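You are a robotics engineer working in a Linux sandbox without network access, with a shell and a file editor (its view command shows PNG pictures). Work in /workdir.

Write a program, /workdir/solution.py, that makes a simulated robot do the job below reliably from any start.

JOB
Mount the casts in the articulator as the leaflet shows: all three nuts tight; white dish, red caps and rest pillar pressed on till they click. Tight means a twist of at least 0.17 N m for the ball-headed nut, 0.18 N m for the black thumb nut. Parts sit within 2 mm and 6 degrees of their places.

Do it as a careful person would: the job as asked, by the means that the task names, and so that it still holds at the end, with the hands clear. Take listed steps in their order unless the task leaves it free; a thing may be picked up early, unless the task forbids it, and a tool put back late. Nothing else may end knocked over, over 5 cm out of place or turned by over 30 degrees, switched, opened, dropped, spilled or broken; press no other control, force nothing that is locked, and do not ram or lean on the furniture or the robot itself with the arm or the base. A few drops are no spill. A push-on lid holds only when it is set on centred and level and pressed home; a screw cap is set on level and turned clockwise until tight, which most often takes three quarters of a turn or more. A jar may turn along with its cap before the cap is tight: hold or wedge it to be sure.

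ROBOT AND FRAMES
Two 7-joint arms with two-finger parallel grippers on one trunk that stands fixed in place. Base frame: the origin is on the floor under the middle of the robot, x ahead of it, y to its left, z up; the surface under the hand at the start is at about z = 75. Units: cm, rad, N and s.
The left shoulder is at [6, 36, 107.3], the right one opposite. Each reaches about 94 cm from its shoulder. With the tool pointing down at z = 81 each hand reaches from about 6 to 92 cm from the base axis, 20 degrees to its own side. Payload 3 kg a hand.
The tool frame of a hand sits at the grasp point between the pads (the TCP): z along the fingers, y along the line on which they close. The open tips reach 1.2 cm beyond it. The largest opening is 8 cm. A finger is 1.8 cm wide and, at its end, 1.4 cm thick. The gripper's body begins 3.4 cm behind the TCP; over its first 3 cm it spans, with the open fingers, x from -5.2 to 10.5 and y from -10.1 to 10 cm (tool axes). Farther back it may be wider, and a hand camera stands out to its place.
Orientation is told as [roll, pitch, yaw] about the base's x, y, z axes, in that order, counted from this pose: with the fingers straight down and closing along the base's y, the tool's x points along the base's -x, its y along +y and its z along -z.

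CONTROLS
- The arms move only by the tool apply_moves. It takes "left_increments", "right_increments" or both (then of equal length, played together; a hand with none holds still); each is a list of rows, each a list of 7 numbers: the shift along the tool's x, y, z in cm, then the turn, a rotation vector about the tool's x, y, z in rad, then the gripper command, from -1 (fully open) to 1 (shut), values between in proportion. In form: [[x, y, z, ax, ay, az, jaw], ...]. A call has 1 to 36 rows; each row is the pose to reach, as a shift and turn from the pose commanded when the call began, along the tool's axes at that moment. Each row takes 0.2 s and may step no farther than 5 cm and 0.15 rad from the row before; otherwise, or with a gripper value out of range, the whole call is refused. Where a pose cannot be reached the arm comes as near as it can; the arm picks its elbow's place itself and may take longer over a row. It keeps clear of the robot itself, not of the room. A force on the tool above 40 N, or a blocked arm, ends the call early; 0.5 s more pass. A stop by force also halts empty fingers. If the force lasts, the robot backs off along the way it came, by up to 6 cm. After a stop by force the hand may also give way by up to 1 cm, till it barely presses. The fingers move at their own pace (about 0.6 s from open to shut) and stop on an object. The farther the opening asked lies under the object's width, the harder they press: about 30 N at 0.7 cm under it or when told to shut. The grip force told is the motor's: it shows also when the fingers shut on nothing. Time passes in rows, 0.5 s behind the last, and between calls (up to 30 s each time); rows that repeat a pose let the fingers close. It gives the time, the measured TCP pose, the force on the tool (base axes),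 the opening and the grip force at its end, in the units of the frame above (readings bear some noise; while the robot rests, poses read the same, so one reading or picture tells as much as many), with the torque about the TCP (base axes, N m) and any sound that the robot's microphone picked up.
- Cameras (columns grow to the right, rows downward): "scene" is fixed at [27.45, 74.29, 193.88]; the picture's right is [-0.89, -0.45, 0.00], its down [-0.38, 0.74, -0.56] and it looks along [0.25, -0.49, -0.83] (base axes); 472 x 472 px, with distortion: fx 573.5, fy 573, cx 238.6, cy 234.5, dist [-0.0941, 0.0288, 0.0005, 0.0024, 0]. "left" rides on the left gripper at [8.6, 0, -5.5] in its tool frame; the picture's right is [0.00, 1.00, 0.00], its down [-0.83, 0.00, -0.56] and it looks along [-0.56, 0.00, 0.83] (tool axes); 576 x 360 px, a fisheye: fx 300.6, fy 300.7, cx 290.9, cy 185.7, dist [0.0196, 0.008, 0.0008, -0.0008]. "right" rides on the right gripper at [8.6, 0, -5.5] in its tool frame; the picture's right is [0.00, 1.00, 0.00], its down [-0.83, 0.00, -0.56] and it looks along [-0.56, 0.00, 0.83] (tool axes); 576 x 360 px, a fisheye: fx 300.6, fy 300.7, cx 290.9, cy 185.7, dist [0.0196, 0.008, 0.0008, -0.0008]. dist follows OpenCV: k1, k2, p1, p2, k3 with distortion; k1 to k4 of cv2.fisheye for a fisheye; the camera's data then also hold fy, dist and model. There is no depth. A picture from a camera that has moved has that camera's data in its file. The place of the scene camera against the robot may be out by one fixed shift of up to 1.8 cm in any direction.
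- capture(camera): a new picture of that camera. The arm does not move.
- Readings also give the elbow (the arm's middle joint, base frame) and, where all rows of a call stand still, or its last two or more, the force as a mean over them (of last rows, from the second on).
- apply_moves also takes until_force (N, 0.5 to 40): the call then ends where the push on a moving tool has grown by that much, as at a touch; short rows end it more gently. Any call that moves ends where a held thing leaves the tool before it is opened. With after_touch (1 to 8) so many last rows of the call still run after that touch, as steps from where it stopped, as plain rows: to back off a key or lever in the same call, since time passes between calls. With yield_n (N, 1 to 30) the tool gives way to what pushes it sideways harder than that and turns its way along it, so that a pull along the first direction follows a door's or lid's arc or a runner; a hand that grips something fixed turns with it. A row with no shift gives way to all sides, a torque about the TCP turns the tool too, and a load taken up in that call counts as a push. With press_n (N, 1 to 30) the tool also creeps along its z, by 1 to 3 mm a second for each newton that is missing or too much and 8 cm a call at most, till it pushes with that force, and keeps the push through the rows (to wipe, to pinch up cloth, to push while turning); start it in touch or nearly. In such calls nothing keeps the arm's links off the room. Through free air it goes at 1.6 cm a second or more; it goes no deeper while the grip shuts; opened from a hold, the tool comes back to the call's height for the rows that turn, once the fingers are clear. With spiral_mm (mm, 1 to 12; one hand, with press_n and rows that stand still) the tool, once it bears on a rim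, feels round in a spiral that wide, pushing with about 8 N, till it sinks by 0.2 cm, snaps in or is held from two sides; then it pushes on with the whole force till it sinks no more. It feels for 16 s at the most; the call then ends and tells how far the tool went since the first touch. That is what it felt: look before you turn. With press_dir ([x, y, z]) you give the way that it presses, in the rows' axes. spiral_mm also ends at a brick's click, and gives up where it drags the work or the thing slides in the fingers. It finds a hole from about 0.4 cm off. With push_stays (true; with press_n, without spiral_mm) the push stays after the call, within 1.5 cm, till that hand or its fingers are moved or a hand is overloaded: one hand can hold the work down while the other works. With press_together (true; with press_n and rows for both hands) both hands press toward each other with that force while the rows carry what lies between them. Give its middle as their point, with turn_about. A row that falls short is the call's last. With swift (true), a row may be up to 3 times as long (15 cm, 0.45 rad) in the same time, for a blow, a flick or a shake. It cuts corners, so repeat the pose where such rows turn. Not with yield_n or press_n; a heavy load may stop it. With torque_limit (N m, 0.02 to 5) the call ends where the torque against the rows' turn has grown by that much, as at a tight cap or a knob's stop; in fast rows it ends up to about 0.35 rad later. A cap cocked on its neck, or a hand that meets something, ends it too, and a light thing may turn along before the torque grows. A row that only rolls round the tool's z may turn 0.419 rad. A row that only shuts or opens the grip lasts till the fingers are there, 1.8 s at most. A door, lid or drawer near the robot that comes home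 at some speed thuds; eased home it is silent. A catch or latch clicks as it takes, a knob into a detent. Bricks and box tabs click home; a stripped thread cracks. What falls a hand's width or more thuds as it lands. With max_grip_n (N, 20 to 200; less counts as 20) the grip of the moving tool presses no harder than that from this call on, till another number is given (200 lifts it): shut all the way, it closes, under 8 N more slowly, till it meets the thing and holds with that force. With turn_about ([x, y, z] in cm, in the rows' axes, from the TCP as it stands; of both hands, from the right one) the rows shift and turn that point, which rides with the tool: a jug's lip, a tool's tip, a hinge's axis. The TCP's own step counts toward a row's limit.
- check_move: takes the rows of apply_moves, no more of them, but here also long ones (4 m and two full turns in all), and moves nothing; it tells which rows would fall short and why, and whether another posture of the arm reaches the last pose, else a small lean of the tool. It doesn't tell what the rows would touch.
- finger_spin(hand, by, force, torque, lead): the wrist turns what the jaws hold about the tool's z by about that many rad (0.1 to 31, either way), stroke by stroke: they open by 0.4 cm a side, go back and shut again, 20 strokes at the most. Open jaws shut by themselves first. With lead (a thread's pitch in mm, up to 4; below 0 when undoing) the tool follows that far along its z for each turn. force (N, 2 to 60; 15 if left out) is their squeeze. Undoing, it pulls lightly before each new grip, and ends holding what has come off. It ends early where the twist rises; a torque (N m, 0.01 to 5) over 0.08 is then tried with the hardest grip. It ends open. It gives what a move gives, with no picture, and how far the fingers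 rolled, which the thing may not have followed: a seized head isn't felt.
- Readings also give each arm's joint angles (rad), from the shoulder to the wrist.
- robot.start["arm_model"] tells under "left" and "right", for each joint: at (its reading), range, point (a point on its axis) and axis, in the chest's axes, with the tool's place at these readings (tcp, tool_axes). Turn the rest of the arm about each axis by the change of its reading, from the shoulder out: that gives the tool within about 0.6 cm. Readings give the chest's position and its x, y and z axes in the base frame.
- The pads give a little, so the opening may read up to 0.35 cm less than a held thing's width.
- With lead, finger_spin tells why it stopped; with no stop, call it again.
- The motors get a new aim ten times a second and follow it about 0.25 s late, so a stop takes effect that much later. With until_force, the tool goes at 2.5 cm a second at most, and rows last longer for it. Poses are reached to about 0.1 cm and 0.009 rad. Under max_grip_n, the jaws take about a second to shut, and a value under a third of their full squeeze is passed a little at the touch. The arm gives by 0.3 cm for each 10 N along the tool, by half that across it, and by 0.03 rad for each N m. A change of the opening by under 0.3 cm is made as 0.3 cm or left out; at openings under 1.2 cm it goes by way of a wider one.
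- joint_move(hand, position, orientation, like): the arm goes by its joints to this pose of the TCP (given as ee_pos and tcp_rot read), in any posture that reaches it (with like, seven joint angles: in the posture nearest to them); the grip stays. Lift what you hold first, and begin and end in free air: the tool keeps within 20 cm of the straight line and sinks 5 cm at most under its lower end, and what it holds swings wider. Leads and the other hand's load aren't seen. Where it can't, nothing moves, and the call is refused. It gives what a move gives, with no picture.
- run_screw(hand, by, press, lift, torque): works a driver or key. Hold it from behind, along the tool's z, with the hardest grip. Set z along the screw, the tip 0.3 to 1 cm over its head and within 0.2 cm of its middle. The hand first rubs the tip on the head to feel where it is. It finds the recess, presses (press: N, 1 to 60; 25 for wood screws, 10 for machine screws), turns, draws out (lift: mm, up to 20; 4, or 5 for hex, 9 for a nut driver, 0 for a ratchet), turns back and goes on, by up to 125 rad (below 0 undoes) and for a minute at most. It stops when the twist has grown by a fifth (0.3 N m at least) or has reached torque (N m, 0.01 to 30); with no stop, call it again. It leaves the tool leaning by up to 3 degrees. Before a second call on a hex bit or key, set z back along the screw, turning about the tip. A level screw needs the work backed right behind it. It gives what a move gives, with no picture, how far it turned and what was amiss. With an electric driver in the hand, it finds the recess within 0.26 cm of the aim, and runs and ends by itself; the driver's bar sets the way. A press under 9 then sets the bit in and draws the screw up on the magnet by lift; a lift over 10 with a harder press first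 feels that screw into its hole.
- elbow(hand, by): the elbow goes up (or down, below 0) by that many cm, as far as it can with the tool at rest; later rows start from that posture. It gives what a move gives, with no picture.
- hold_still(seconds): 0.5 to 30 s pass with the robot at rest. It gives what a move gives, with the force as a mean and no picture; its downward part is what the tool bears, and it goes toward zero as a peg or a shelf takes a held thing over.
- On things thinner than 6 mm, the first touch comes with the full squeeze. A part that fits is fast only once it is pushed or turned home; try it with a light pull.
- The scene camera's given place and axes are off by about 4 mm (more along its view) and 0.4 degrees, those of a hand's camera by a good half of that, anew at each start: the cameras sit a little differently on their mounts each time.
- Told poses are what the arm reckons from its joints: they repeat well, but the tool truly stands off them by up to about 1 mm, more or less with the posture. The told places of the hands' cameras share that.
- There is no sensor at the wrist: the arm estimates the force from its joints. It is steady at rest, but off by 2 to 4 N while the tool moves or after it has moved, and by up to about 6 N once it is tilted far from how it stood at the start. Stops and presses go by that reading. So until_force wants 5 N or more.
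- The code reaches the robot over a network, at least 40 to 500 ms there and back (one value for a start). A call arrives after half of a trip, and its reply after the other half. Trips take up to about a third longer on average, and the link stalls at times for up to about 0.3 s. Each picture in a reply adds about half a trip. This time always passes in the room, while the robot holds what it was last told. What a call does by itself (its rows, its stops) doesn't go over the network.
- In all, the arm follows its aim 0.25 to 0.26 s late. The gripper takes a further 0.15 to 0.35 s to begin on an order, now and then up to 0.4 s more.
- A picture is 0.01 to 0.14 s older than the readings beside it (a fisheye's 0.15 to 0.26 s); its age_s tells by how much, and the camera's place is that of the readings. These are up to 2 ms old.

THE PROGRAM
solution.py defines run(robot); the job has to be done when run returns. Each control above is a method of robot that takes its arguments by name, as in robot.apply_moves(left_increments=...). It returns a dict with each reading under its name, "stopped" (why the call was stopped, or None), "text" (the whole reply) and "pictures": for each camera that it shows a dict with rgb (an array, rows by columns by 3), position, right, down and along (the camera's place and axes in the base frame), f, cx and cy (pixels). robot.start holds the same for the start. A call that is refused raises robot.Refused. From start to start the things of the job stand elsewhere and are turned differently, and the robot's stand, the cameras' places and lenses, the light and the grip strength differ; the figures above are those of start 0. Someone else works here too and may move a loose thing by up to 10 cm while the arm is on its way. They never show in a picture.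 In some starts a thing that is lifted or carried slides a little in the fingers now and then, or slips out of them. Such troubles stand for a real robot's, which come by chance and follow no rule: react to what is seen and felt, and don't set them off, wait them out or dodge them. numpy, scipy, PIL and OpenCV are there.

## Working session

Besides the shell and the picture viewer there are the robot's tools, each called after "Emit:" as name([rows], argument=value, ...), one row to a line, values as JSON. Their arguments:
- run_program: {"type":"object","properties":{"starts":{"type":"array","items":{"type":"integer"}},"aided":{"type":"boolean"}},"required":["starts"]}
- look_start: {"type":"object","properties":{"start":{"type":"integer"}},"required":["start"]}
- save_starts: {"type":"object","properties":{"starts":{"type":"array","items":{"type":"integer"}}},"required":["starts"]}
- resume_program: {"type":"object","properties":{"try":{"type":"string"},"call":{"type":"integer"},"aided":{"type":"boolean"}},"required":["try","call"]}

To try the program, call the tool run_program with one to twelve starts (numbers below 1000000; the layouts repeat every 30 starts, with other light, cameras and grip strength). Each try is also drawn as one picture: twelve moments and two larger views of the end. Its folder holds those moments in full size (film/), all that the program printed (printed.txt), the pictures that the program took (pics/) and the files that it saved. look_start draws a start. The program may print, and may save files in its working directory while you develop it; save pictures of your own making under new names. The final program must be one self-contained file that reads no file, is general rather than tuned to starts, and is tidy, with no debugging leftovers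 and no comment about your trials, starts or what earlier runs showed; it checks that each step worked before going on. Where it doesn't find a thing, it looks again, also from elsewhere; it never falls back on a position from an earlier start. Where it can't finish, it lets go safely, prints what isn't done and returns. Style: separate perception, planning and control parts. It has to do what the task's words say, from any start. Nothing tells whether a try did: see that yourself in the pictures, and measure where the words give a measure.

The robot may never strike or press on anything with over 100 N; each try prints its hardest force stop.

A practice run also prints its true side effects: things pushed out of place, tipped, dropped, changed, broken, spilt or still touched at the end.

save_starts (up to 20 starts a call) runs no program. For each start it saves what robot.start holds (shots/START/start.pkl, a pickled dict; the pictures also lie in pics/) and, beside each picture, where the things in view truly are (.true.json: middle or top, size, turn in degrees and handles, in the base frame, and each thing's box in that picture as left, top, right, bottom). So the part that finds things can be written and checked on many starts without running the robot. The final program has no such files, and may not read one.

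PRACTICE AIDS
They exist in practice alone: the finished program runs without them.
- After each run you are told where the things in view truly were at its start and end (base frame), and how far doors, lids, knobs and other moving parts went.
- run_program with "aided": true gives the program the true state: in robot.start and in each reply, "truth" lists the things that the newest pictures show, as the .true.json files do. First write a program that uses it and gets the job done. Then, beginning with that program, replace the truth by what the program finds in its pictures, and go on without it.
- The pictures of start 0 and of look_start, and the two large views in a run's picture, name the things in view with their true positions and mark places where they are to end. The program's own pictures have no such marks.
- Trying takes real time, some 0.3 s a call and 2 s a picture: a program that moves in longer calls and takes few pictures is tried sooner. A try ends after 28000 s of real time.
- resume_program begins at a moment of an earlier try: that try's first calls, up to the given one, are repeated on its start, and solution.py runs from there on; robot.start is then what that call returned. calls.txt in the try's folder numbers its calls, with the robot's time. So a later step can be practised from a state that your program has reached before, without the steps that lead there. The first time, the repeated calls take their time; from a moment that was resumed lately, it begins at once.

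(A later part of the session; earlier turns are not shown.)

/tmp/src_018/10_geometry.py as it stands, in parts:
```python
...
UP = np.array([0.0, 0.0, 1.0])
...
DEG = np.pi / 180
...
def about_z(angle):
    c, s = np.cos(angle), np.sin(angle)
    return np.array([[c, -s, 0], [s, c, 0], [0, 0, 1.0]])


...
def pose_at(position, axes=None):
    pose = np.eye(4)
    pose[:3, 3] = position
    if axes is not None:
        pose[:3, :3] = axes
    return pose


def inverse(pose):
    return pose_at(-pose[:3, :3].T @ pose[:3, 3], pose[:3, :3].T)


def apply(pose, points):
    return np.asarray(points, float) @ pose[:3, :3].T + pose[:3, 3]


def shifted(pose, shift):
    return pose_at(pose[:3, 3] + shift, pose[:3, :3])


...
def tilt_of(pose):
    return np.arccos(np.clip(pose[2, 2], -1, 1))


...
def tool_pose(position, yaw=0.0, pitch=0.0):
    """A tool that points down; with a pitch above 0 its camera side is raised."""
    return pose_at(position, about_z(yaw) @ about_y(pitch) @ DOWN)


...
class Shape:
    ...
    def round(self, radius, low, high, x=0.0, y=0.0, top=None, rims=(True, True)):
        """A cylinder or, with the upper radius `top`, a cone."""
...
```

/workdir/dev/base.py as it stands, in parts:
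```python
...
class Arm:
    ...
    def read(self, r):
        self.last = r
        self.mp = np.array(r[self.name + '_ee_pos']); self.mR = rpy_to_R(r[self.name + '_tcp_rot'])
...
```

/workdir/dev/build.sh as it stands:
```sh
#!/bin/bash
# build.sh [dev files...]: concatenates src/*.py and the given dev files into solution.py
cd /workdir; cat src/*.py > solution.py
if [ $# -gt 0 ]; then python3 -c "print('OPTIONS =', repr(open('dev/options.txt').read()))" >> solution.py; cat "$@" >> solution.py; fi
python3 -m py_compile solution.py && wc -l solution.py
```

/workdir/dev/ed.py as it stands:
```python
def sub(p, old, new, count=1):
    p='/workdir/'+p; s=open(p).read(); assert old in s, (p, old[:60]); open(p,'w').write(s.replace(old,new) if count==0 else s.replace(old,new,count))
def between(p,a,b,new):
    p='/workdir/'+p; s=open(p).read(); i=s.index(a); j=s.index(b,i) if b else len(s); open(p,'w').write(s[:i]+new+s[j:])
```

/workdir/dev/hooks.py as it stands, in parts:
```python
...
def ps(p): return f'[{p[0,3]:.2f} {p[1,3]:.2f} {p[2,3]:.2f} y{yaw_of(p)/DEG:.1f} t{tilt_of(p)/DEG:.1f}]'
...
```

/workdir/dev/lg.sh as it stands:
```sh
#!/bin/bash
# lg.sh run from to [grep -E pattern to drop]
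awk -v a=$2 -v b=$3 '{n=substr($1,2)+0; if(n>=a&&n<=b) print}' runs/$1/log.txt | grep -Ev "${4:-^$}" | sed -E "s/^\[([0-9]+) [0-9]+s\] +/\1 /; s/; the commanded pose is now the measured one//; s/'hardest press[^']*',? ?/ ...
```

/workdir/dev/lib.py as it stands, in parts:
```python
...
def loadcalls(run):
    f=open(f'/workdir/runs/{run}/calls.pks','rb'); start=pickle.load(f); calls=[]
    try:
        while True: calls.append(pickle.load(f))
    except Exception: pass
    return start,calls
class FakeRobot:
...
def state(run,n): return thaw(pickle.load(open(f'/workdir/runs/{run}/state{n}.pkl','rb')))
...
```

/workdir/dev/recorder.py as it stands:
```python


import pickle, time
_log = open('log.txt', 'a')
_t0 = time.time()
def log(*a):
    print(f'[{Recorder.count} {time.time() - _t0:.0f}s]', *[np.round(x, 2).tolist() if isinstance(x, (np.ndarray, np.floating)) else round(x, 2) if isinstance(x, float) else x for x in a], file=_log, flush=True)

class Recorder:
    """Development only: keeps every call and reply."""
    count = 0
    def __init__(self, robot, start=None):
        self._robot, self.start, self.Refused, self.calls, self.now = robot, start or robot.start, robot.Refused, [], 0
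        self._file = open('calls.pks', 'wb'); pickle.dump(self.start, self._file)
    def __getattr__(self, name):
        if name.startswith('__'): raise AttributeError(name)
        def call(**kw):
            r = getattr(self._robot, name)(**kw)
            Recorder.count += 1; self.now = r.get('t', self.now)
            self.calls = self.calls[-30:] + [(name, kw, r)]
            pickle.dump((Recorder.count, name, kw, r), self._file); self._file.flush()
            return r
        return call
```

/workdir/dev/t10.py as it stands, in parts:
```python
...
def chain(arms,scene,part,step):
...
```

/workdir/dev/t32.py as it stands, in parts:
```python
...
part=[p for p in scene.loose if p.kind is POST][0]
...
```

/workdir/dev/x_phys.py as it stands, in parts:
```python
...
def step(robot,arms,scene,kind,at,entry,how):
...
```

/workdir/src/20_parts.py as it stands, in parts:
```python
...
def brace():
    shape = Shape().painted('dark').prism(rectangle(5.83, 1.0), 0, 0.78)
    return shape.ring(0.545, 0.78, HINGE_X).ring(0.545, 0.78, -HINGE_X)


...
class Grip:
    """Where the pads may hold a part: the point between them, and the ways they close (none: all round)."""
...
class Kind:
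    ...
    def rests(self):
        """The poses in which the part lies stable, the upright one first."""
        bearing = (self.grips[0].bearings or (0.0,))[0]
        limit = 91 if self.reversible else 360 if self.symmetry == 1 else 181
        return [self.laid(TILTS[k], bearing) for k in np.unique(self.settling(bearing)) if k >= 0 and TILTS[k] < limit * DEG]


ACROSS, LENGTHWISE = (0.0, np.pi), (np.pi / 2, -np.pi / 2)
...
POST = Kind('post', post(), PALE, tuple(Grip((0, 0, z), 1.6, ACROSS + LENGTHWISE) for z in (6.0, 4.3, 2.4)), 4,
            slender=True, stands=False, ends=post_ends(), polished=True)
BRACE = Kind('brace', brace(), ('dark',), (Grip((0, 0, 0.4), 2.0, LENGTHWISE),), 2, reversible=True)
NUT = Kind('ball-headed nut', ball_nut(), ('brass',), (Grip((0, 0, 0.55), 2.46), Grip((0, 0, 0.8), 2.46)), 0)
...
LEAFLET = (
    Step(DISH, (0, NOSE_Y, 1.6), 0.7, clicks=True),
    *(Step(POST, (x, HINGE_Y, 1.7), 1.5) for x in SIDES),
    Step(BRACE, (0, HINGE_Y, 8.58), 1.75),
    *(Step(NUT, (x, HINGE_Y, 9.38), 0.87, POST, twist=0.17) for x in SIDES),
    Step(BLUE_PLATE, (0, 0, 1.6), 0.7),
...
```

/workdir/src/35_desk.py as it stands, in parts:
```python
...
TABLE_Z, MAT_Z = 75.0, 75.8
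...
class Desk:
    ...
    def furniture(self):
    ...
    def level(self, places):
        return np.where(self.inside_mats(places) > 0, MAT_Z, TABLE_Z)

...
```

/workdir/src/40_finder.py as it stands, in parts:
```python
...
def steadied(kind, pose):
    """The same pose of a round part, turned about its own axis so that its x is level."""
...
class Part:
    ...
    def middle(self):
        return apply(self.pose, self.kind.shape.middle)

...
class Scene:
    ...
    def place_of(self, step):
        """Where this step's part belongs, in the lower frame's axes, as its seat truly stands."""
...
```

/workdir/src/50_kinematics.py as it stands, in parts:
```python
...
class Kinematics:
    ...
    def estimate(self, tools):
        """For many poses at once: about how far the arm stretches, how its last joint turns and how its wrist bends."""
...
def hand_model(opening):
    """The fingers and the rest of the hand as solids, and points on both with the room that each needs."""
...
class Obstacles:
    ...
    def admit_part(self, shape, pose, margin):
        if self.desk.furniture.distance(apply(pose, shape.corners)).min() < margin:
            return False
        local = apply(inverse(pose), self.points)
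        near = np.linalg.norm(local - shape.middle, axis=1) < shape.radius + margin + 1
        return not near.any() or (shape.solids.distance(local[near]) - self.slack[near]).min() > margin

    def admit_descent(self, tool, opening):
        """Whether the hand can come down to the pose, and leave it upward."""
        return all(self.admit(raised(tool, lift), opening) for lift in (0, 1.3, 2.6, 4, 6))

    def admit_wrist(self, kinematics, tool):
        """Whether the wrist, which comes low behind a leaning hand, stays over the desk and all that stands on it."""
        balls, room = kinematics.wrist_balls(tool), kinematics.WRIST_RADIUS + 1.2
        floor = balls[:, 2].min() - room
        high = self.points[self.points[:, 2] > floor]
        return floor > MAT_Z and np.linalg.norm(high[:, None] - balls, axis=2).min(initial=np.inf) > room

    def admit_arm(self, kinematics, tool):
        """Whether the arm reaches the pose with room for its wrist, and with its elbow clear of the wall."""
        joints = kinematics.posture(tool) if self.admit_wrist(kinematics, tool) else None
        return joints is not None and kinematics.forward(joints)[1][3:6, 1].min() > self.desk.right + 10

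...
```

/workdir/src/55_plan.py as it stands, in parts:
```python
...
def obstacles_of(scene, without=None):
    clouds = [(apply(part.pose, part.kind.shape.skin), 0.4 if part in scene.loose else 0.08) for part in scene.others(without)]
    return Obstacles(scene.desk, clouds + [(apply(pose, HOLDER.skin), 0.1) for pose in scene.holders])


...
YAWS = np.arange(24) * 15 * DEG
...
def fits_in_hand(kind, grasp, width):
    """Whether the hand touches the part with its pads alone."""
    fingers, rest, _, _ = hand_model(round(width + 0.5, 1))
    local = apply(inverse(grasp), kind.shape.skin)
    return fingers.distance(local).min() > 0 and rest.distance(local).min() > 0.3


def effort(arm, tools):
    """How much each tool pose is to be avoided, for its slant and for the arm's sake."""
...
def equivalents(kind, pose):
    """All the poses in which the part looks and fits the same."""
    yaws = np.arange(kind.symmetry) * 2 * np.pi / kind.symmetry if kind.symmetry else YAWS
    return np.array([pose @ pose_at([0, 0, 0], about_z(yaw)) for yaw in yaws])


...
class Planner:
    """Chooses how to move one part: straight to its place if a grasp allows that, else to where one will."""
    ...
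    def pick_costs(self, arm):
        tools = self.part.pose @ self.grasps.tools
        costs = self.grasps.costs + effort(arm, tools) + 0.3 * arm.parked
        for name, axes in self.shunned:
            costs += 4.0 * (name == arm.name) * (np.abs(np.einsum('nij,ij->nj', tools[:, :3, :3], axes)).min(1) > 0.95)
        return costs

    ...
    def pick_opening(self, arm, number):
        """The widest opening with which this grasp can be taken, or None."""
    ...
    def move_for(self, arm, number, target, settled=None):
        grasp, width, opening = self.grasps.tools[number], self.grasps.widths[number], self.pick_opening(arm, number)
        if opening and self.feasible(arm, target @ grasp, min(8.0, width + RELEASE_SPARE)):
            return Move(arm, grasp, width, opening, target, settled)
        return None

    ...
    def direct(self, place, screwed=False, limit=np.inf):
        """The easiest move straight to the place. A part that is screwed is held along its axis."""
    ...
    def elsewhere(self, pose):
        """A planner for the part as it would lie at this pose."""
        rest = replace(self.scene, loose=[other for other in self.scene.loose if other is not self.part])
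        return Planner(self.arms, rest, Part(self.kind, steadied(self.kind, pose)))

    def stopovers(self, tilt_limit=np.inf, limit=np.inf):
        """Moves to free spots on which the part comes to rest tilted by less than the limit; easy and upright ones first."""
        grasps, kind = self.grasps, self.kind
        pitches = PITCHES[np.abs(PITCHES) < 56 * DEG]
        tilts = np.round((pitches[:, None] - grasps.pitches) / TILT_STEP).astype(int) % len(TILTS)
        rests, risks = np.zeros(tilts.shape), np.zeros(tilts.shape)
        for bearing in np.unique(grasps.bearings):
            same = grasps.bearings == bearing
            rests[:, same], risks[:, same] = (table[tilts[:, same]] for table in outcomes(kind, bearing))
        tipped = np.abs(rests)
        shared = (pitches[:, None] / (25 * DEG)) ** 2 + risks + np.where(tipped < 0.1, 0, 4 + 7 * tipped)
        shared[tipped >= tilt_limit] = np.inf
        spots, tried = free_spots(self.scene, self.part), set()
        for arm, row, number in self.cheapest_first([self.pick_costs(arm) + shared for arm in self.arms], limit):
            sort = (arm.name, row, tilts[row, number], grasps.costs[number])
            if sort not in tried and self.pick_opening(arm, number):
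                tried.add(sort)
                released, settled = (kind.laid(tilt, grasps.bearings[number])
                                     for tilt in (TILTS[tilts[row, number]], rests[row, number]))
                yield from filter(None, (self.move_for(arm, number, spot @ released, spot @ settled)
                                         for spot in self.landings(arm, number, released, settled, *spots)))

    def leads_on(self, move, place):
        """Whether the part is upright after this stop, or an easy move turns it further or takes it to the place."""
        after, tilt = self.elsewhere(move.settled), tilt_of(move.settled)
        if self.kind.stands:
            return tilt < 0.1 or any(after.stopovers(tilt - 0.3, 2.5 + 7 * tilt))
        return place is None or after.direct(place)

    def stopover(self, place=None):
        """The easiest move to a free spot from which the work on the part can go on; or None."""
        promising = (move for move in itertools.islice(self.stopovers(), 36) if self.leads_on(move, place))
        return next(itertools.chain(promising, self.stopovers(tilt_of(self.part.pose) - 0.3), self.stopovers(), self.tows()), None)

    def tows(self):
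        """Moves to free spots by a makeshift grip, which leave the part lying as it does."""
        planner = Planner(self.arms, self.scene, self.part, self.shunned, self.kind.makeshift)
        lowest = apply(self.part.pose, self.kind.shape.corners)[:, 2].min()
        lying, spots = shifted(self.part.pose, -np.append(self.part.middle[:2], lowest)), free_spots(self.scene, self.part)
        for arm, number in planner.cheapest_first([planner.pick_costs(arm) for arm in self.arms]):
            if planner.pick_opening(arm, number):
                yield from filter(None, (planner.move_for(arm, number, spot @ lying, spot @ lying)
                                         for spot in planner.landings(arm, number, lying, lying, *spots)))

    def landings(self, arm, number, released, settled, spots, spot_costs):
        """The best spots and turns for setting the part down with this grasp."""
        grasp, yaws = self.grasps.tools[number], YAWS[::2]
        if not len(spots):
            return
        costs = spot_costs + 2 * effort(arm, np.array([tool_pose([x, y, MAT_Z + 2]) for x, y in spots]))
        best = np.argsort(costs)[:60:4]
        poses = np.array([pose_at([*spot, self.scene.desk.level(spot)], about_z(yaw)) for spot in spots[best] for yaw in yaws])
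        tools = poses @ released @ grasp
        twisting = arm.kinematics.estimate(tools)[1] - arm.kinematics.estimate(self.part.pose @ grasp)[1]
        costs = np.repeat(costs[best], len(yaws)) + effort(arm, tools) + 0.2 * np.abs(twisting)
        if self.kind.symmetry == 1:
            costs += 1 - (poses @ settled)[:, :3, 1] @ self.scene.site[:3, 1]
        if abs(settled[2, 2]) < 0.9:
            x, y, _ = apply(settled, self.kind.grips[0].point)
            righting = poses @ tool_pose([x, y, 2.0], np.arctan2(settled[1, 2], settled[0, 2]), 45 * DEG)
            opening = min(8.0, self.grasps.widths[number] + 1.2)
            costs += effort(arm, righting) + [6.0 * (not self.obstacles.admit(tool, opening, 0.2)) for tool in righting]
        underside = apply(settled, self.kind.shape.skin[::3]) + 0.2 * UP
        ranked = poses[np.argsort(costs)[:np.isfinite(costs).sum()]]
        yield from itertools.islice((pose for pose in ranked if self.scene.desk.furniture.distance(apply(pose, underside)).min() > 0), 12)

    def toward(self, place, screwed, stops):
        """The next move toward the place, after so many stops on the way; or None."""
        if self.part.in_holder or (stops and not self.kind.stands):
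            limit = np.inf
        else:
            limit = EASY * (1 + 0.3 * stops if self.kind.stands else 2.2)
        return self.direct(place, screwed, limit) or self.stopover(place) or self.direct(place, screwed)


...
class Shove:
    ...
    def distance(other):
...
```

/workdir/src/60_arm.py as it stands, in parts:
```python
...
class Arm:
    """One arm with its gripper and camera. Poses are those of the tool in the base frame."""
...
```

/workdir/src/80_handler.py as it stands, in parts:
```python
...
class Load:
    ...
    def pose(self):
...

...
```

```bash
cd /workdir/dev; cat > t34.py <<'E'
exec(open('t32.py').read().split('pl=Planner')[0])
pl=Planner(arms,scene,part); place=scene.frame.pose@scene.place_of(LEAFLET[2]); print(ps(place))
G=pl.grasps; goals=equivalents(POST,place)
for arm in arms:
  for g,goal in enumerate(goals):
    for k in range(len(G.tools)):
        if abs(G.pitches[k]+45*DEG)<.01 and G.bearings[k]==0 and G.costs[k]<1.0 and abs(G.costs[k]-.6)<.01:
            t=goal@G.tools[k]; w=2.5; fing,rest,pts,room=hand_model(w); d=scene.desk.furniture.distance(apply(t,pts))-room
            print(arm.name,g,t[:3,3].round(1),t[:3,2].round(1),t[:3,0].round(1),effort(arm,t).round(1),np.round(arm.kinematics.estimate(t),2),pl.obstacles.admit_descent(t,w),pl.obstacles.admit_wrist(arm.kinematics,t),pl.obstacles.admit_arm(arm.kinematics,t),d.min().round(2))
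for m in list(itertools.islice(pl.stopovers(),12)):
    after=pl.elsewhere(m.settled); r=after.direct(place); print(after.part.middle[:2].round(),m.settled[:2,2].round(1),r and r.arm.name)
E
python3 t34.py | tail -n +4
```

```text
[63.90 -0.24 76.65 y-97.5 t0.0]
left 0 [63.5 -0.2 83.1] [ 0.7 -0.1 -0.7] [-0.7  0.1 -0.7] 13.1 [49.96  1.02 -0.32] True True False 3.59
left 1 [63.8 -0.7 83.1] [ 0.1  0.7 -0.7] [-0.1 -0.7 -0.7] inf [68.34  2.27  1.51] True True False 1.99
left 2 [64.3 -0.3 83.1] [-0.7  0.1 -0.7] [ 0.7 -0.1 -0.7] inf [76.   -2.79  2.07] True True False 2.82
left 3 [64.   0.2 83.1] [-0.1 -0.7 -0.7] [ 0.1  0.7 -0.7] 3.2 [55.86 -1.71  0.39] False True True 3.58
right 0 [63.5 -0.2 83.1] [ 0.7 -0.1 -0.7] [-0.7  0.1 -0.7] 7.8 [50.97  1.33 -0.13] True True False 3.59
right 1 [63.8 -0.7 83.1] [ 0.1  0.7 -0.7] [-0.1 -0.7 -0.7] 4.2 [52.67 -1.52  0.07] True True True 1.99
right 2 [64.3 -0.3 83.1] [-0.7  0.1 -0.7] [ 0.7 -0.1 -0.7] inf [73.63 -2.6   2.01] True True False 2.82
right 3 [64.   0.2 83.1] [-0.1 -0.7 -0.7] [ 0.1  0.7 -0.7] inf [71.4  -3.84  1.82] False True False 3.58
[54. 30.] [-0. -1.] None
[56. 30.] [-0. -1.] None
[54. 30.] [-0.5 -0.9] None
[54. 60.] [ 0.5 -0.9] None
[53. 58.] [ 0.9 -0.5] None
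[54. 60.] [ 0.9 -0.5] None
[56. 30.] [-0.5 -0.9] None
[53. 58.] [1. 0.] None
[54. 60.] [1. 0.] None
[53. 58.] [0.9 0.5] None
[54. 60.] [0.9 0.5] None
[75. 60.] [-0. -1.] None
```

```bash
cd /workdir/dev; cat > e.py <<'E'
from ed import *
sub('src/55_plan.py','''    def stopovers(self, tilt_limit=np.inf, limit=np.inf):
        """Moves to free spots on which the part comes to rest tilted by less than the limit; easy and upright ones first."""
''','''    def stopovers(self, tilt_limit=np.inf, limit=np.inf, breadth=12):
        """Moves to free spots on which the part comes to rest tilted by less than the limit; easy and upright ones first.

        For each grasp, `breadth` spots and turns are tried.
        """
''')
sub('src/55_plan.py','''                yield from filter(None, (self.move_for(arm, number, spot @ released, spot @ settled)
                                         for spot in self.landings(arm, number, released, settled, *spots)))
''','''                landings = itertools.islice(self.landings(arm, number, released, settled, *spots), breadth)
                yield from filter(None, (self.move_for(arm, number, spot @ released, spot @ settled) for spot in landings))
''')
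between('src/55_plan.py','    def stopover(self, place=None):','    def tows(self):','''    def stopover(self, place=None, anywhere=True):
        """The easiest move to a free spot from which the work on the part can go on, else to any spot; or None."""
        candidates = itertools.chain(itertools.islice(self.stopovers(), 36), itertools.islice(self.stopovers(breadth=240), 240))
        promising = (move for move in candidates if self.leads_on(move, place))
        others = itertools.chain(self.stopovers(), self.tows()) if anywhere else ()
        return next(itertools.chain(promising, self.stopovers(tilt_of(self.part.pose) - 0.3), others), None)

''')
sub('src/55_plan.py','''                yield from filter(None, (planner.move_for(arm, number, spot @ lying, spot @ lying)
                                         for spot in planner.landings(arm, number, lying, lying, *spots)))
''','''                landings = itertools.islice(planner.landings(arm, number, lying, lying, *spots), 12)
                yield from filter(None, (planner.move_for(arm, number, spot @ lying, spot @ lying) for spot in landings))
''')
between('src/55_plan.py','        """The best spots and turns for setting','        poses = np.array([pose_at([*spot,','''        """Spots and turns for setting the part down with this grasp, the best first."""
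        grasp, yaws, best = self.grasps.tools[number], YAWS[::2], []
        costs = spot_costs + 2 * effort(arm, np.reshape([tool_pose([x, y, MAT_Z + 2]) for x, y in spots], (-1, 4, 4)))
        for k in np.argsort(costs)[:np.isfinite(costs).sum()]:
            if len(best) < 20 and np.linalg.norm(spots[best] - spots[k], axis=1).min(initial=np.inf) > 0.3 * len(best):
                best.append(k)
        if not best:
            return
''')
sub('src/55_plan.py','''        ranked = poses[np.argsort(costs)[:np.isfinite(costs).sum()]]
        yield from itertools.islice((pose for pose in ranked if self.scene.desk.furniture.distance(apply(pose, underside)).min() > 0), 12)
''','''        for pose in poses[np.argsort(costs)[:np.isfinite(costs).sum()]]:
            if self.scene.desk.furniture.distance(apply(pose, underside)).min() > 0:
                yield pose
''')
sub('src/55_plan.py','''or self.stopover(place) or''','''or self.stopover(place, anywhere=not stops) or''')
E
python3 e.py; cat > t34.py <<'E'
exec(open('t32.py').read().split('pl=Planner')[0])
print(t10.chain(arms,scene,part,LEAFLET[2]))
E
time python3 t34.py | tail -1
```

```text
l 0/0 z6.0 t90@54,-22 | r 45/-45 z6.3 8s
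real	0m8.223s
user	0m9.045s
sys	0m0.158s
```

```bash
cd /workdir/dev; export OMP_NUM_THREADS=1 OPENBLAS_NUM_THREADS=1; (timeout 570 python3 -u t13.py 1 022_start98 020_start9 > /tmp/o1.txt 2>&1 &) ; timeout 570 python3 -u t13.py 2 022_start111 022_start97 > /tmp/o2.txt 2>&1; sleep 3; cat /tmp/o1.txt /tmp/o2.txt
```

```text
start98 post t90 [75. 25.] [-22.  16.] NONE 4s
start98 post t90 [73. 25.] [-22.  14.] clear yellow cast [58. 21.] | l 0/0 z6.0 t90@78,52 | clear orange plate [ 54. -39.] | l 0/0 z6.0 t90@64,-13 | r 45/-45 z6.3 69s
start98 brace t0 [79. 12.] [-9. 18.] NONE 2s
start98 brace t0 [66. 15.] [-14.   5.] NONE 11s
start98 brace t0 [74. 17.] [-14.  14.] NONE 5s
start98 brace t0 [71. 14.] [-12.  10.] NONE 5s
start98 ball-headed nut t90 [ 92. -34.] [39. 23.] NONE 2s
start98 ball-headed nut t90 [63. -5.] [ 5. -1.] NONE 15s
start9 post t90 [71. 29.] [-28.  11.] NONE 5s
start9 brace t0 [66. 15.] [-14.   5.] NONE 5s
start9 brace t0 [69. 15.] [-14.   7.] NONE 7s
start9 brace t0 [70. 11.] [-11.   8.] NONE 7s
start9 brace t0 [65. 14.] [-14.   4.] NONE 5s
start9 red cap t90 [70. -8.] [9. 6.] NONE 11s
136
start111 brace t0 [76. 13.] [-21.  19.] NONE 3s
start111 brace t0 [69. 10.] [-18.  13.] NONE 10s
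start111 brace t0 [72.  7.] [-15.  16.] NONE 3s
start111 thumb nut t0 [ 55. -13.] [ 5. -2.] NONE 35s
start111 red cap t0 [ 60. -16.] [8. 4.] NONE 28s
start111 red cap t180 [ 60. -15.] [7. 3.] NONE 34s
start97 brace t0 [66. 11.] [-9.  1.] NONE 5s
start97 brace t0 [67. 11.] [-9.  2.] NONE 5s
start97 brace t0 [81. 26.] [-24.  16.] NONE 5s
start97 brace t0 [75. 15.] [-13.  10.] NONE 3s
start97 thumb nut t0 [61.  6.] [-4. -4.] NONE 39s
136
```

```bash
cd /workdir; W=220 dev/lg.sh 022_start111 150 200 'hover|frame 0|calibrated|  seat|joint_move|lower False' | head -40; W=220 dev/lg.sh 022_start98 193 275 'hover|frame 0|calibrated|  seat|joint_move|lower False' | head -60
```

```text
151 lower True [0.04,0.03,0.4] [-0.1,-0.2,0] [4.59 5.66 1.70 y90 t0.3] [1.1,1.3,0.4]
154 mounted 0.69 n124 g-0.1 [4.60 5.64 1.64 y90.8 t0.5] meant [4.60 5.60 1.70 y90 t0] [([4.55,5.56,6.09],1,0)]
154 == 3 brace t 339.7
154 plan none 0.0s
154 plan none 0.2s
154 plan none 0.0s
158 find brace 1.4s 0.54 [76.46 13.22 76.51 y-84.4 t0.1] mid [76.46,13.21,76.9] 0.21 [([76.3,13.2,77],-85,0)]
158 plan none 0.0s
158 plan none 0.2s
158 plan none 0.0s
158 plan none 0.0s
158 plan none 0.2s
158 plan none 0.0s
162 find brace 1.3s 0.57 [76.47 13.19 76.46 y-84.4 t0] mid [76.47,13.19,76.85] 0.05 [([76.3,13.2,77],-85,0)]
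162 plan none 0.0s
162 plan none 0.1s
162 plan none 0.0s
162 plan none 0.0s
162 plan none 0.1s
162 plan none 0.0s
162 plan 0.0s left direct open 3.8 at [-0.81,-0,1.06] lean 22.5 22.5 yaw -84.43 -90.21
162 plan 0.1s left stop [70.05 38.80 75.00 y-90 t0]->[70.05 38.80 75.00 y-90 t0] open 7.6 at [0,0.7,2] lean 2.34 0 yaw 4.81 0.0
166 find yellow cast 1.3s 0.70 [66.54 17.80 75.80 y-84.3 t0.1] mid [66.24,17.78,77.65] 0.26 [([66.1,17.7,77.6],-85,0)]
166 plan 0.1s left stop [70.01 38.95 75.00 y-60 t0]->[70.01 38.95 75.00 y-60 t0] open 7.6 at [0,0.7,2] lean 0.07 0 yaw -174.25 -150.0
168 recheck 0.7 [66.22,17.78,77.65] [66.52 17.81 75.80 y-84.4 t0.1]
173 picked 5.76 28.7 hold-plan [-0.07,0,0.01] [0.1,0,-0.2]
175 lower True [0.13,0.02,0.81] [-0,-0.2,-0] [-46.91 13.56 0.10 y30.4 t0.2] [1,0.4,0.2]
177 !! SETBACK Setback('the hands had no room to move the brace')
177 plan 0.0s left direct open 3.8 at [-0.81,-0,1.06] lean 22.5 22.5 yaw -84.43 -90.21
181 find brace 1.2s 0.50 [76.48 13.19 76.50 y-84.4 t0.1] mid [76.48,13.19,76.89] 0.04 [([76.3,13.2,77],-85,0)]
181 plan 0.0s left direct open 3.8 at [-0.55,0,0.93] lean 22.41 22.5 yaw -84.42 -90.21
183 recheck 0.5 [76.47,13.18,76.91] [76.47 13.18 76.52 y-84.5 t0.2]
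188 picked 1.94 29.2 hold-plan [-0,-0,-0.03] [0.1,0.2,0.2]
190 held 0.62 g0.2 [0.03,0.06,-0.04] [-0.6,0.1,-0.6] [([61.9,-8,89.6],-90,0)] [61.96,-7.96,89.56]
192 held 0.70 g0 [0.01,0.1,-0.01] [-0.1,0.1,0] [([61.9,-8,86.5],-91,1)] [62.08,-8.02,86.46]
195 lower True [0.11,0.01,0.46] [0.2,0.2,0.3] [-0.02 5.71 8.64 y0.3 t0.3] [0,-0.9,1.3]
198 mounted 0.73 n173 g-0 [0.09 5.57 8.57 y0.2 t0.4] meant [0.00 5.60 8.58 y0 t0] [([0.08,5.41,9.08],-90,0)]
198 == 4 ball-headed nut t 435.1
198 plan 0.0s right direct open 4.26 at [0,0,1.35] lean 0.01 0.08 yaw 137.74 165.03
195 mounted 0.72 n134 g-0.3 [-4.61 5.62 9.33 y-180 t0.5] meant [-4.59 5.60 9.38 y180 t0] [([-4.54,5.63,10.85],-155,0)]
195 == 5 ball-headed nut t 505.6
195 plan none 0.0s
195 plan none 0.3s
195 plan none 0.0s
199 find ball-headed nut 0.7s 0.61 [93.91 -37.10 75.06 y-88 t0] mid [93.91,-37.1,76.49] 0.31 [([93.9,-37.1,76.4],100,0)]
199 plan none 0.0s
199 plan none 0.1s
199 plan none 0.0s
199 plan none 0.0s
199 plan none 0.2s
199 plan none 0.0s
203 find ball-headed nut 0.8s 0.55 [93.92 -37.08 75.00 y-94.9 t0.1] mid [93.92,-37.08,76.43] 0.06 [([93.9,-37.1,76.4],100,0)]
203 plan none 0.0s
203 plan none 0.1s
203 plan none 0.0s
203 plan none 0.0s
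203 plan none 0.2s
203 plan none 0.0s
203 plan none 0.0s
203 plan none 0.2s
203 plan none 0.0s
203 plan none 0.0s
203 plan none 0.2s
203 plan none 0.0s
203 plan none 0.0s
203 plan none 0.2s
203 plan none 0.0s
203 plan none 0.0s
203 plan none 0.2s
203 plan none 0.0s
203 plan none 0.0s
203 plan none 0.2s
203 plan none 0.0s
203 plan none 0.0s
203 plan 0.1s right stop [58.95 -37.40 75.80 y-180 t0]->[58.95 -37.40 75.80 y-180 t0] open 4.26 at [-0,-0.16,1.83] lean 37.53 37.5 yaw 175.06 90.0
203 plan 0.2s right stop [62.82 15.00 76.13 y30 t82.5]->[62.86 14.98 76.13 y30 t87.5] open 3.16 at [0.11,-0.18,12.01] lean 44.85 37.5 yaw 53.15 150.0
207 find pin 0.4s 0.57 [77.53 -40.43 75.80 y-66.5 t0.1] mid [77.52,-40.42,82.05] 0.23 [([77.5,-40.5,82.1],-90,0)]
207 plan 0.2s right stop [62.82 15.00 76.13 y0 t82.5]->[62.86 14.98 76.13 y0 t87.5] open 3.16 at [0.16,-0.09,12.04] lean 37.45 45 yaw 83.57 150.0
209 recheck 0.57 [77.51,-40.43,82.05] [77.53 -40.43 75.80 y-64.3 t0.2]
214 picked 1.29 26.8 hold-plan [0.01,-0.02,0.02] [0,-0.1,-0.1]
215 STOP row 7: the held thing left the tool [72.71 -29.00 93.16 y97.2 t158.1]
215 !! SETBACK Setback('the right arm stopped on its way (row 7: the held thing left the tool)')
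218 plan none 0.0s
218 plan 0.2s right stop [58.95 -37.40 75.80 y-180 t0]->[58.95 -37.40 75.80 y-180 t0] open 4.26 at [-0,-0.16,1.83] lean 37.53 37.5 yaw 175.06 90.0
222 find ball-headed nut 0.7s 0.62 [93.95 -37.14 75.00 y-83.8 t0.1] mid [93.94,-37.14,76.43] 0.07 [([93.9,-37.1,76.4],100,0)]
222 plan none 0.0s
222 plan 0.1s right stop [58.95 -37.40 75.80 y-165 t0]->[58.95 -37.40 75.80 y-165 t0] open 4.26 at [-0.04,-0.16,1.83] lean 37.51 37.5 yaw 171.2 90.0
224 recheck 0.62 [93.95,-37.16,76.43] [93.95 -37.16 75.00 y-81.8 t0]
229 picked 2.36 27.1 hold-plan [-0.01,0.01,-0.05] [-0.1,-0.2,-0.2]
231 lower True [-0.01,-0.05,0.8] [-0.3,-0,0.2] [36.90 -10.49 0.82 y-84.8 t0.2] [-1.7,-0.3,-1.3]
233 plan 0.0s right direct open 4.26 at [0,0,1.35] lean 0 0.11 yaw 30 -169.97
237 find ball-headed nut 1.1s 0.47 [59.00 -37.31 75.80 y-169.4 t0] mid [59,-37.31,77.23] 0.1 [([59,-37.4,77.2],16,0)]
237 plan 0.0s right direct open 4.26 at [0,0,1.35] lean 0.01 0.11 yaw -49.37 -169.97
239 recheck 0.47 [59,-37.31,77.23] [59.00 -37.31 75.80 y-169.4 t0]
244 picked 2.41 26.5 hold-plan [-0.01,0,-0.04] [-0,-0,0]
246 held 0.56 g0.3 [0.14,0.07,0.07] [-0.6,1.6,0.1] [([69.3,-2.9,90.7],-104,0)] [69.36,-2.95,90.63]
248 held 0.57 g0.2 [0.13,0.07,0.06] [-0.7,1.2,0.1] [([69.1,-2.8,87.5],-104,1)] [69.15,-2.87,87.45]
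251 lower True [0.08,0.03,1.24] [-0.1,-0.2,0.1] [4.59 5.66 10.22 y150.1 t0.2] [-1.3,-1.4,-0.3]
252 press 7 [] None [4.58 5.63 10.22 y150.1 t0.4] 86.46 [-1.7,-2.4,6.7] [0.3,-0.11,0.05] []
```

```bash
cd /workdir/dev; cat > t35.py <<'E'
from t10 import *
import warnings; warnings.simplefilter('ignore')
rng=np.random.default_rng(5)
for run in ('022_start98','022_start111'):
    st,_=loadcalls(run); arms=[Arm(FakeRobot(st),h) for h in('left','right')]
    n=3; step=LEAFLET[n]; kind=step.kind
    for trial in range(8):
        scene=state(run,n); part=[p for p in scene.loose if p.kind is kind][0]; obs=obstacles_of(scene,part); home=part.middle
        while True:
            place=home+rng.uniform(0,1)**.6*(scene.frame.middle-home)+rng.normal(0,3,3); yaw=rng.uniform(0,6.3)
            if trial==0: break
            part.pose=steadied(kind,pose_at([*place[:2],scene.desk.level(place)],about_z(yaw))@kind.rests[0])
            if obs.admit_part(kind.shape,shifted(part.pose,.1*UP),0.0): break
        pl=Planner(arms,scene,part); G=pl.grasps; arm=arms[0]; c=pl.pick_costs(arm); tools=part.pose@G.tools
        ks=np.argsort(c)[:np.isfinite(c).sum()]; ok=[k for k in ks if pl.pick_opening(arm,k)]
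        print(run,ps(part.pose),len(ks),len(ok),sorted({round(G.pitches[k]/DEG) for k in ok}))
        for k in ks[:3]:
            t=tools[k]; w=G.widths[k]; fing,rest,pts,room=hand_model(round(w+.7,1)); d=scene.desk.furniture.distance(apply(t,pts))-room
            print('    ',round(c[k],1),round(G.pitches[k]/DEG),G.tools[k][:3,3].round(2),pl.obstacles.admit_descent(t,w+.7),pl.obstacles.admit_arm(arm.kinematics,t),fits_in_hand(part.kind,G.tools[k],w),round(d.min(),3),pts[d.argmin()].round(1))
E
python3 t35.py
```

```text
022_start98 [77.41 18.48 76.62 y-90.0 t0.0] 157 80 [-15, -7, 0, 7, 15, 22, 30, 38, 45]
     0.3 0 [0.  0.  0.7] True True True 0.173 [ 0.9 -2.8  1.2]
     0.4 -7 [-0.04  0.    0.7 ] False True True 0.064 [ 0.9 -2.8  1.2]
     0.5 7 [ 0.04 -0.    0.7 ] True True True 0.064 [-0.9 -2.8  1.2]
022_start98 [70.48 16.63 75.80 y-35.8 t0.0] 109 0 []
     0.3 0 [0.  0.  0.7] False True True -0.645 [-0.9 -2.8  1.2]
     0.4 7 [ 0.04 -0.    0.7 ] False True True -0.755 [-0.9 -2.8  1.2]
     0.4 -7 [-0.04  0.    0.7 ] False True True -0.755 [ 0.9 -2.8  1.2]
022_start98 [70.94 12.77 75.80 y-153.5 t0.0] 158 0 []
     0.3 0 [0.  0.  0.7] False True True -0.645 [-0.9 -2.8  1.2]
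     0.3 0 [0.  0.  0.7] False True True -0.645 [-0.9 -2.8  1.2]
     0.4 7 [-0.04  0.    0.7 ] False True True -0.755 [-0.9 -2.8  1.2]
022_start98 [76.19 18.55 75.80 y-162.3 t0.0] 128 0 []
     0.3 0 [0.  0.  0.7] False True True -0.645 [-0.9 -2.8  1.2]
     0.3 0 [0.  0.  0.7] False True True -0.645 [-0.9 -2.8  1.2]
     0.4 -7 [ 0.04 -0.    0.7 ] False True True -0.755 [ 0.9 -2.8  1.2]
022_start98 [73.37 11.77 75.80 y-47.7 t0.0] 66 0 []
     0.3 0 [0.  0.  0.7] False True True -0.645 [ 0.9 -2.8  1.2]
     0.4 -7 [-0.04  0.    0.7 ] False True True -0.755 [ 0.9 -2.8  1.2]
     0.5 7 [ 0.04 -0.    0.7 ] False True True -0.755 [-0.9  1.4  1.2]
022_start98 [74.19 14.69 75.80 y120.7 t0.0] 81 0 []
     0.3 0 [0.  0.  0.7] False True True -0.645 [-0.9 -2.8  1.2]
     0.4 -7 [ 0.04 -0.    0.7 ] False True True -0.755 [ 0.9 -2.8  1.2]
     0.4 7 [-0.04  0.    0.7 ] False True True -0.755 [-0.9 -2.8  1.2]
022_start98 [79.22 18.65 75.80 y83.4 t0.0] 159 0 []
     0.8 -7 [ 0.04 -0.    0.7 ] False True True -0.755 [ 0.9 -2.8  1.2]
     0.8 0 [0.  0.  0.7] False True True -1.177 [ 2.3 10.1 -3.5]
     1.1 -15 [ 0.08 -0.    0.69] False True True -0.847 [ 0.9 -2.8  1.2]
022_start98 [77.39 11.65 75.80 y-63.1 t0.0] 67 0 []
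     0.4 -7 [-0.04  0.    0.7 ] False True True -0.755 [ 0.9 -2.8  1.2]
     0.7 -15 [-0.08  0.    0.69] False True True -0.847 [ 0.9 -2.8  1.2]
     0.7 -7 [-0.08  0.    0.99] False True True -0.457 [ 0.9 -2.8  1.2]
022_start111 [76.22 13.19 76.48 y-84.4 t4.9] 122 0 []
     1.0 -7 [-0.04  0.    0.7 ] False True True -1.431 [-2.3 10.1 -3.5]
     1.1 -15 [-0.08  0.    0.69] False True True -0.892 [-2.3 10.1 -3.5]
     1.3 -7 [-0.08  0.    0.99] False True True -1.397 [-2.3 10.1 -3.5]
022_start111 [71.18 -1.44 75.00 y-5.7 t0.0] 16 0 []
     1.0 7 [-0.12  0.    1.31] False True True -0.14 [-0.9 -2.8  1.2]
     1.0 -7 [-0.12  0.    1.31] False True True -0.14 [ 0.9 -2.8  1.2]
     1.4 0 [0.   0.   1.32] False True True -0.025 [-0.9 -2.8  1.2]
022_start111 [70.82 11.37 75.80 y-123.7 t0.0] 176 0 []
     0.3 0 [0.  0.  0.7] False True True -0.645 [-0.9 -2.8  1.2]
     0.4 0 [0.  0.  0.7] False True True -0.645 [-0.9 -2.8  1.2]
     0.4 7 [ 0.04 -0.    0.7 ] False True True -0.755 [-0.9 -2.8  1.2]
022_start111 [70.51 9.09 75.80 y-85.8 t0.0] 122 0 []
     0.3 0 [0.  0.  0.7] False True True -0.645 [-0.9 -2.8  1.2]
     0.4 7 [ 0.04 -0.    0.7 ] False True True -0.755 [-0.9 -2.8  1.2]
     0.4 -7 [-0.04  0.    0.7 ] False True True -0.755 [ 0.9 -2.8  1.2]
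022_start111 [71.25 4.39 75.80 y66.2 t0.0] 176 0 []
     0.3 0 [0.  0.  0.7] False True True -0.645 [-0.9 -2.8  1.2]
     0.4 7 [-0.04  0.    0.7 ] False True True -0.755 [-0.9 -2.8  1.2]
     0.4 -7 [ 0.04 -0.    0.7 ] False True True -0.755 [ 0.9 -2.8  1.2]
022_start111 [65.08 9.40 75.80 y117.9 t0.0] 90 0 []
     0.3 0 [0.  0.  0.7] False True True -0.645 [-0.9 -2.8  1.2]
     0.4 7 [-0.04  0.    0.7 ] False True True -0.755 [-0.9 -2.8  1.2]
     0.4 -7 [ 0.04 -0.    0.7 ] False True True -0.755 [ 0.9 -2.8  1.2]
022_start111 [73.21 10.27 75.80 y115.0 t0.0] 81 0 []
     0.3 0 [0.  0.  0.7] False True True -0.645 [-0.9 -2.8  1.2]
     0.4 -7 [ 0.04 -0.    0.7 ] False True True -0.755 [ 0.9 -2.8  1.2]
     0.5 7 [-0.04  0.    0.7 ] False True True -0.755 [-0.9 -2.8  1.2]
022_start111 [77.44 17.71 75.80 y30.9 t0.0] 128 0 []
     0.4 0 [0.  0.  0.7] False True True -0.645 [-0.9 -2.8  1.2]
     0.4 0 [0.  0.  0.7] False True True -0.645 [-0.9 -2.8  1.2]
     0.4 -7 [-0.04  0.    0.7 ] False True True -0.755 [ 0.9 -2.8  1.2]
```

```bash
cd /workdir/dev; cat > e.py <<'E'
from ed import *
sub('src/20_parts.py',"""BRACE = Kind('brace', brace(), ('dark',), (Grip((0, 0, 0.4), 2.0, LENGTHWISE),), 2, reversible=True)""",
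"""BRACE = Kind('brace', brace(), ('dark',), tuple(Grip((0, 0, z), 2.0, LENGTHWISE) for z in (0.4, 0.58)), 2, reversible=True,
             makeshift=tuple(Grip((x, 0, 0.58), 2.0, LENGTHWISE) for x in (-2.0, 2.0, -4.0, 4.0)))""")
E
python3 e.py; cat t11.py; cat > t36.py <<'E'
"""drops near where the part lay (as natural slips do); one kind"""
from t10 import *
import warnings; warnings.simplefilter('ignore')
rng=np.random.default_rng(int(sys.argv[1])); steps=[int(v) for v in sys.argv[2].split(',')]; N=int(sys.argv[3]); tot=0
for run in sys.argv[4:]:
    st,_=loadcalls(run); arms=[Arm(FakeRobot(st),h) for h in('left','right')]
    for n in steps:
        step=LEAFLET[n]; kind=step.kind
        for trial in range(N):
            scene=state(run,n); part=min([p for p in scene.loose if p.kind is kind],key=lambda p:np.linalg.norm(p.middle-scene.frame.middle)); obs=obstacles_of(scene,part); home=part.middle
            r=rng.integers(len(kind.rests)) if kind.shape.radius<2.6 else 1 if kind.slender else 0
            while True:
                place=home+rng.uniform(0,.7)*(scene.frame.middle-home)+rng.normal(0,2.5,3); yaw=rng.uniform(0,6.3)
                part.pose=steadied(kind,pose_at([*place[:2],scene.desk.level(place)],about_z(yaw))@kind.rests[r])
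                if obs.admit_part(kind.shape,shifted(part.pose,.1*UP),0.0) and scene.desk.furniture.distance(apply(part.pose,kind.shape.skin)+.1*UP).min()>0: break
            t=tilt_of(part.pose); pose=part.pose.copy(); c=chain(arms,scene,part,step); tot+=1
            if 'NONE' in c or c.count('|')>3 or 'NOVIEW' in c:
                print(run[4:],n,kind.name,ps(pose),place[:2].round(),apply(inverse(scene.frame.pose),place)[:2].round(),c[:150],flush=True)
                pickle.dump((run,n,pose),open(f'/tmp/case_{run[9:]}_{n}_{trial}.pkl','wb'))
print(tot)
E
export OMP_NUM_THREADS=1 OPENBLAS_NUM_THREADS=1; rm -f /tmp/case_*; (timeout 570 python3 -u t36.py 1 1,2,3 8 022_start98 020_start9 > /tmp/o1.txt 2>&1 &) ; timeout 570 python3 -u t36.py 2 1,2,3 8 022_start111 022_start97 > /tmp/o2.txt 2>&1; sleep 30; cat /tmp/o1.txt /tmp/o2.txt
```

```text
from lib import *
def draw(scene,part,extra=()):
    im=np.full((900,1100,3),255,np.uint8); T=lambda p:np.stack([550-8*np.asarray(p)[...,1],900-8*(np.asarray(p)[...,0]-5)],-1).astype(np.int32)
    for m in scene.desk.mats: cv2.fillConvexPoly(im,T(m),(200,235,200))
    cv2.polylines(im,[cv2.convexHull(T(scene.desk.leaflet_body))],True,(0,0,0))
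    cv2.polylines(im,[T([[120,scene.desk.right],[scene.desk.front,scene.desk.right],[scene.desk.front,scene.desk.left],[120,scene.desk.left]])],False,(0,0,0))
    for p in T(free_spots(scene,part)[0]): cv2.circle(im,tuple(map(int,p)),2,(255,150,0),-1)
    for p in scene.others():
        for b in p.kind.shape.bodies: cv2.fillConvexPoly(im,cv2.convexHull(T(apply(p.pose,b))),(0,0,255) if p is part else (90,90,90))
    return im[100:750]
if __name__=='__main__':
  ims=[]
  for run,n,kind,place,yaw in(('018_start45',2,POST,(71.05,-7.1),210),('018_start60',12,PIN,(69,-12),219)):
    st,_=loadcalls(run); arms=[Arm(FakeRobot(st),h) for h in('left','right')]
    scene=state(run,n); part=[p for p in scene.loose if p.kind is kind][0]; step=LEAFLET[n]; goal=scene.frame.pose@scene.place_of(step)
    part.pose=steadied(kind,pose_at([*np.add(place,[0,-5*(kind is POST)]),75],about_z(yaw*DEG))@kind.rests[1])
    pl=Planner(arms,scene,part); on=pl.slanted_costs(goal); print({a.name:round(c,1) for a,c in on.items()}); m=pl.stopover(on); part.pose=steadied(kind,m.settled)
    pl=Planner(arms,scene,part); G=pl.grasps; print(ps(part.pose),'axis',part.pose[:3,2].round(2))
    for arm in arms:
        c=pl.pick_costs(arm); ks=np.flatnonzero((G.tools[:,2,2]<-.55)&np.isfinite(c)); ok=[k for k in ks if pl.pick_opening(arm,k)]
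        print(arm.name,len(ks),len(ok),[(round(c[k],1),round(G.pitches[k]/DEG),G.tools[k][2,3].round(1)) for k in sorted(ok,key=lambda k:c[k])[:5]])
    ims.append(draw(scene,part))
  cv2.imwrite('/workdir/view/a.png',cv2.resize(np.vstack(ims),None,fx=.7,fy=.7,interpolation=cv2.INTER_AREA))
48
48
```

```bash
cd /workdir; dev/build.sh dev/recorder.py dev/hooks.py; cd dev; export OMP_NUM_THREADS=1 OPENBLAS_NUM_THREADS=1; nohup nice -n 19 python3 -u t36.py 3 0,4,6,7,8,9,10,11,12,13,14,16 6 022_start98 020_start9 022_start111 022_start97 > /tmp/o3.txt 2>&1 &
```

```text
2988 solution.py
```

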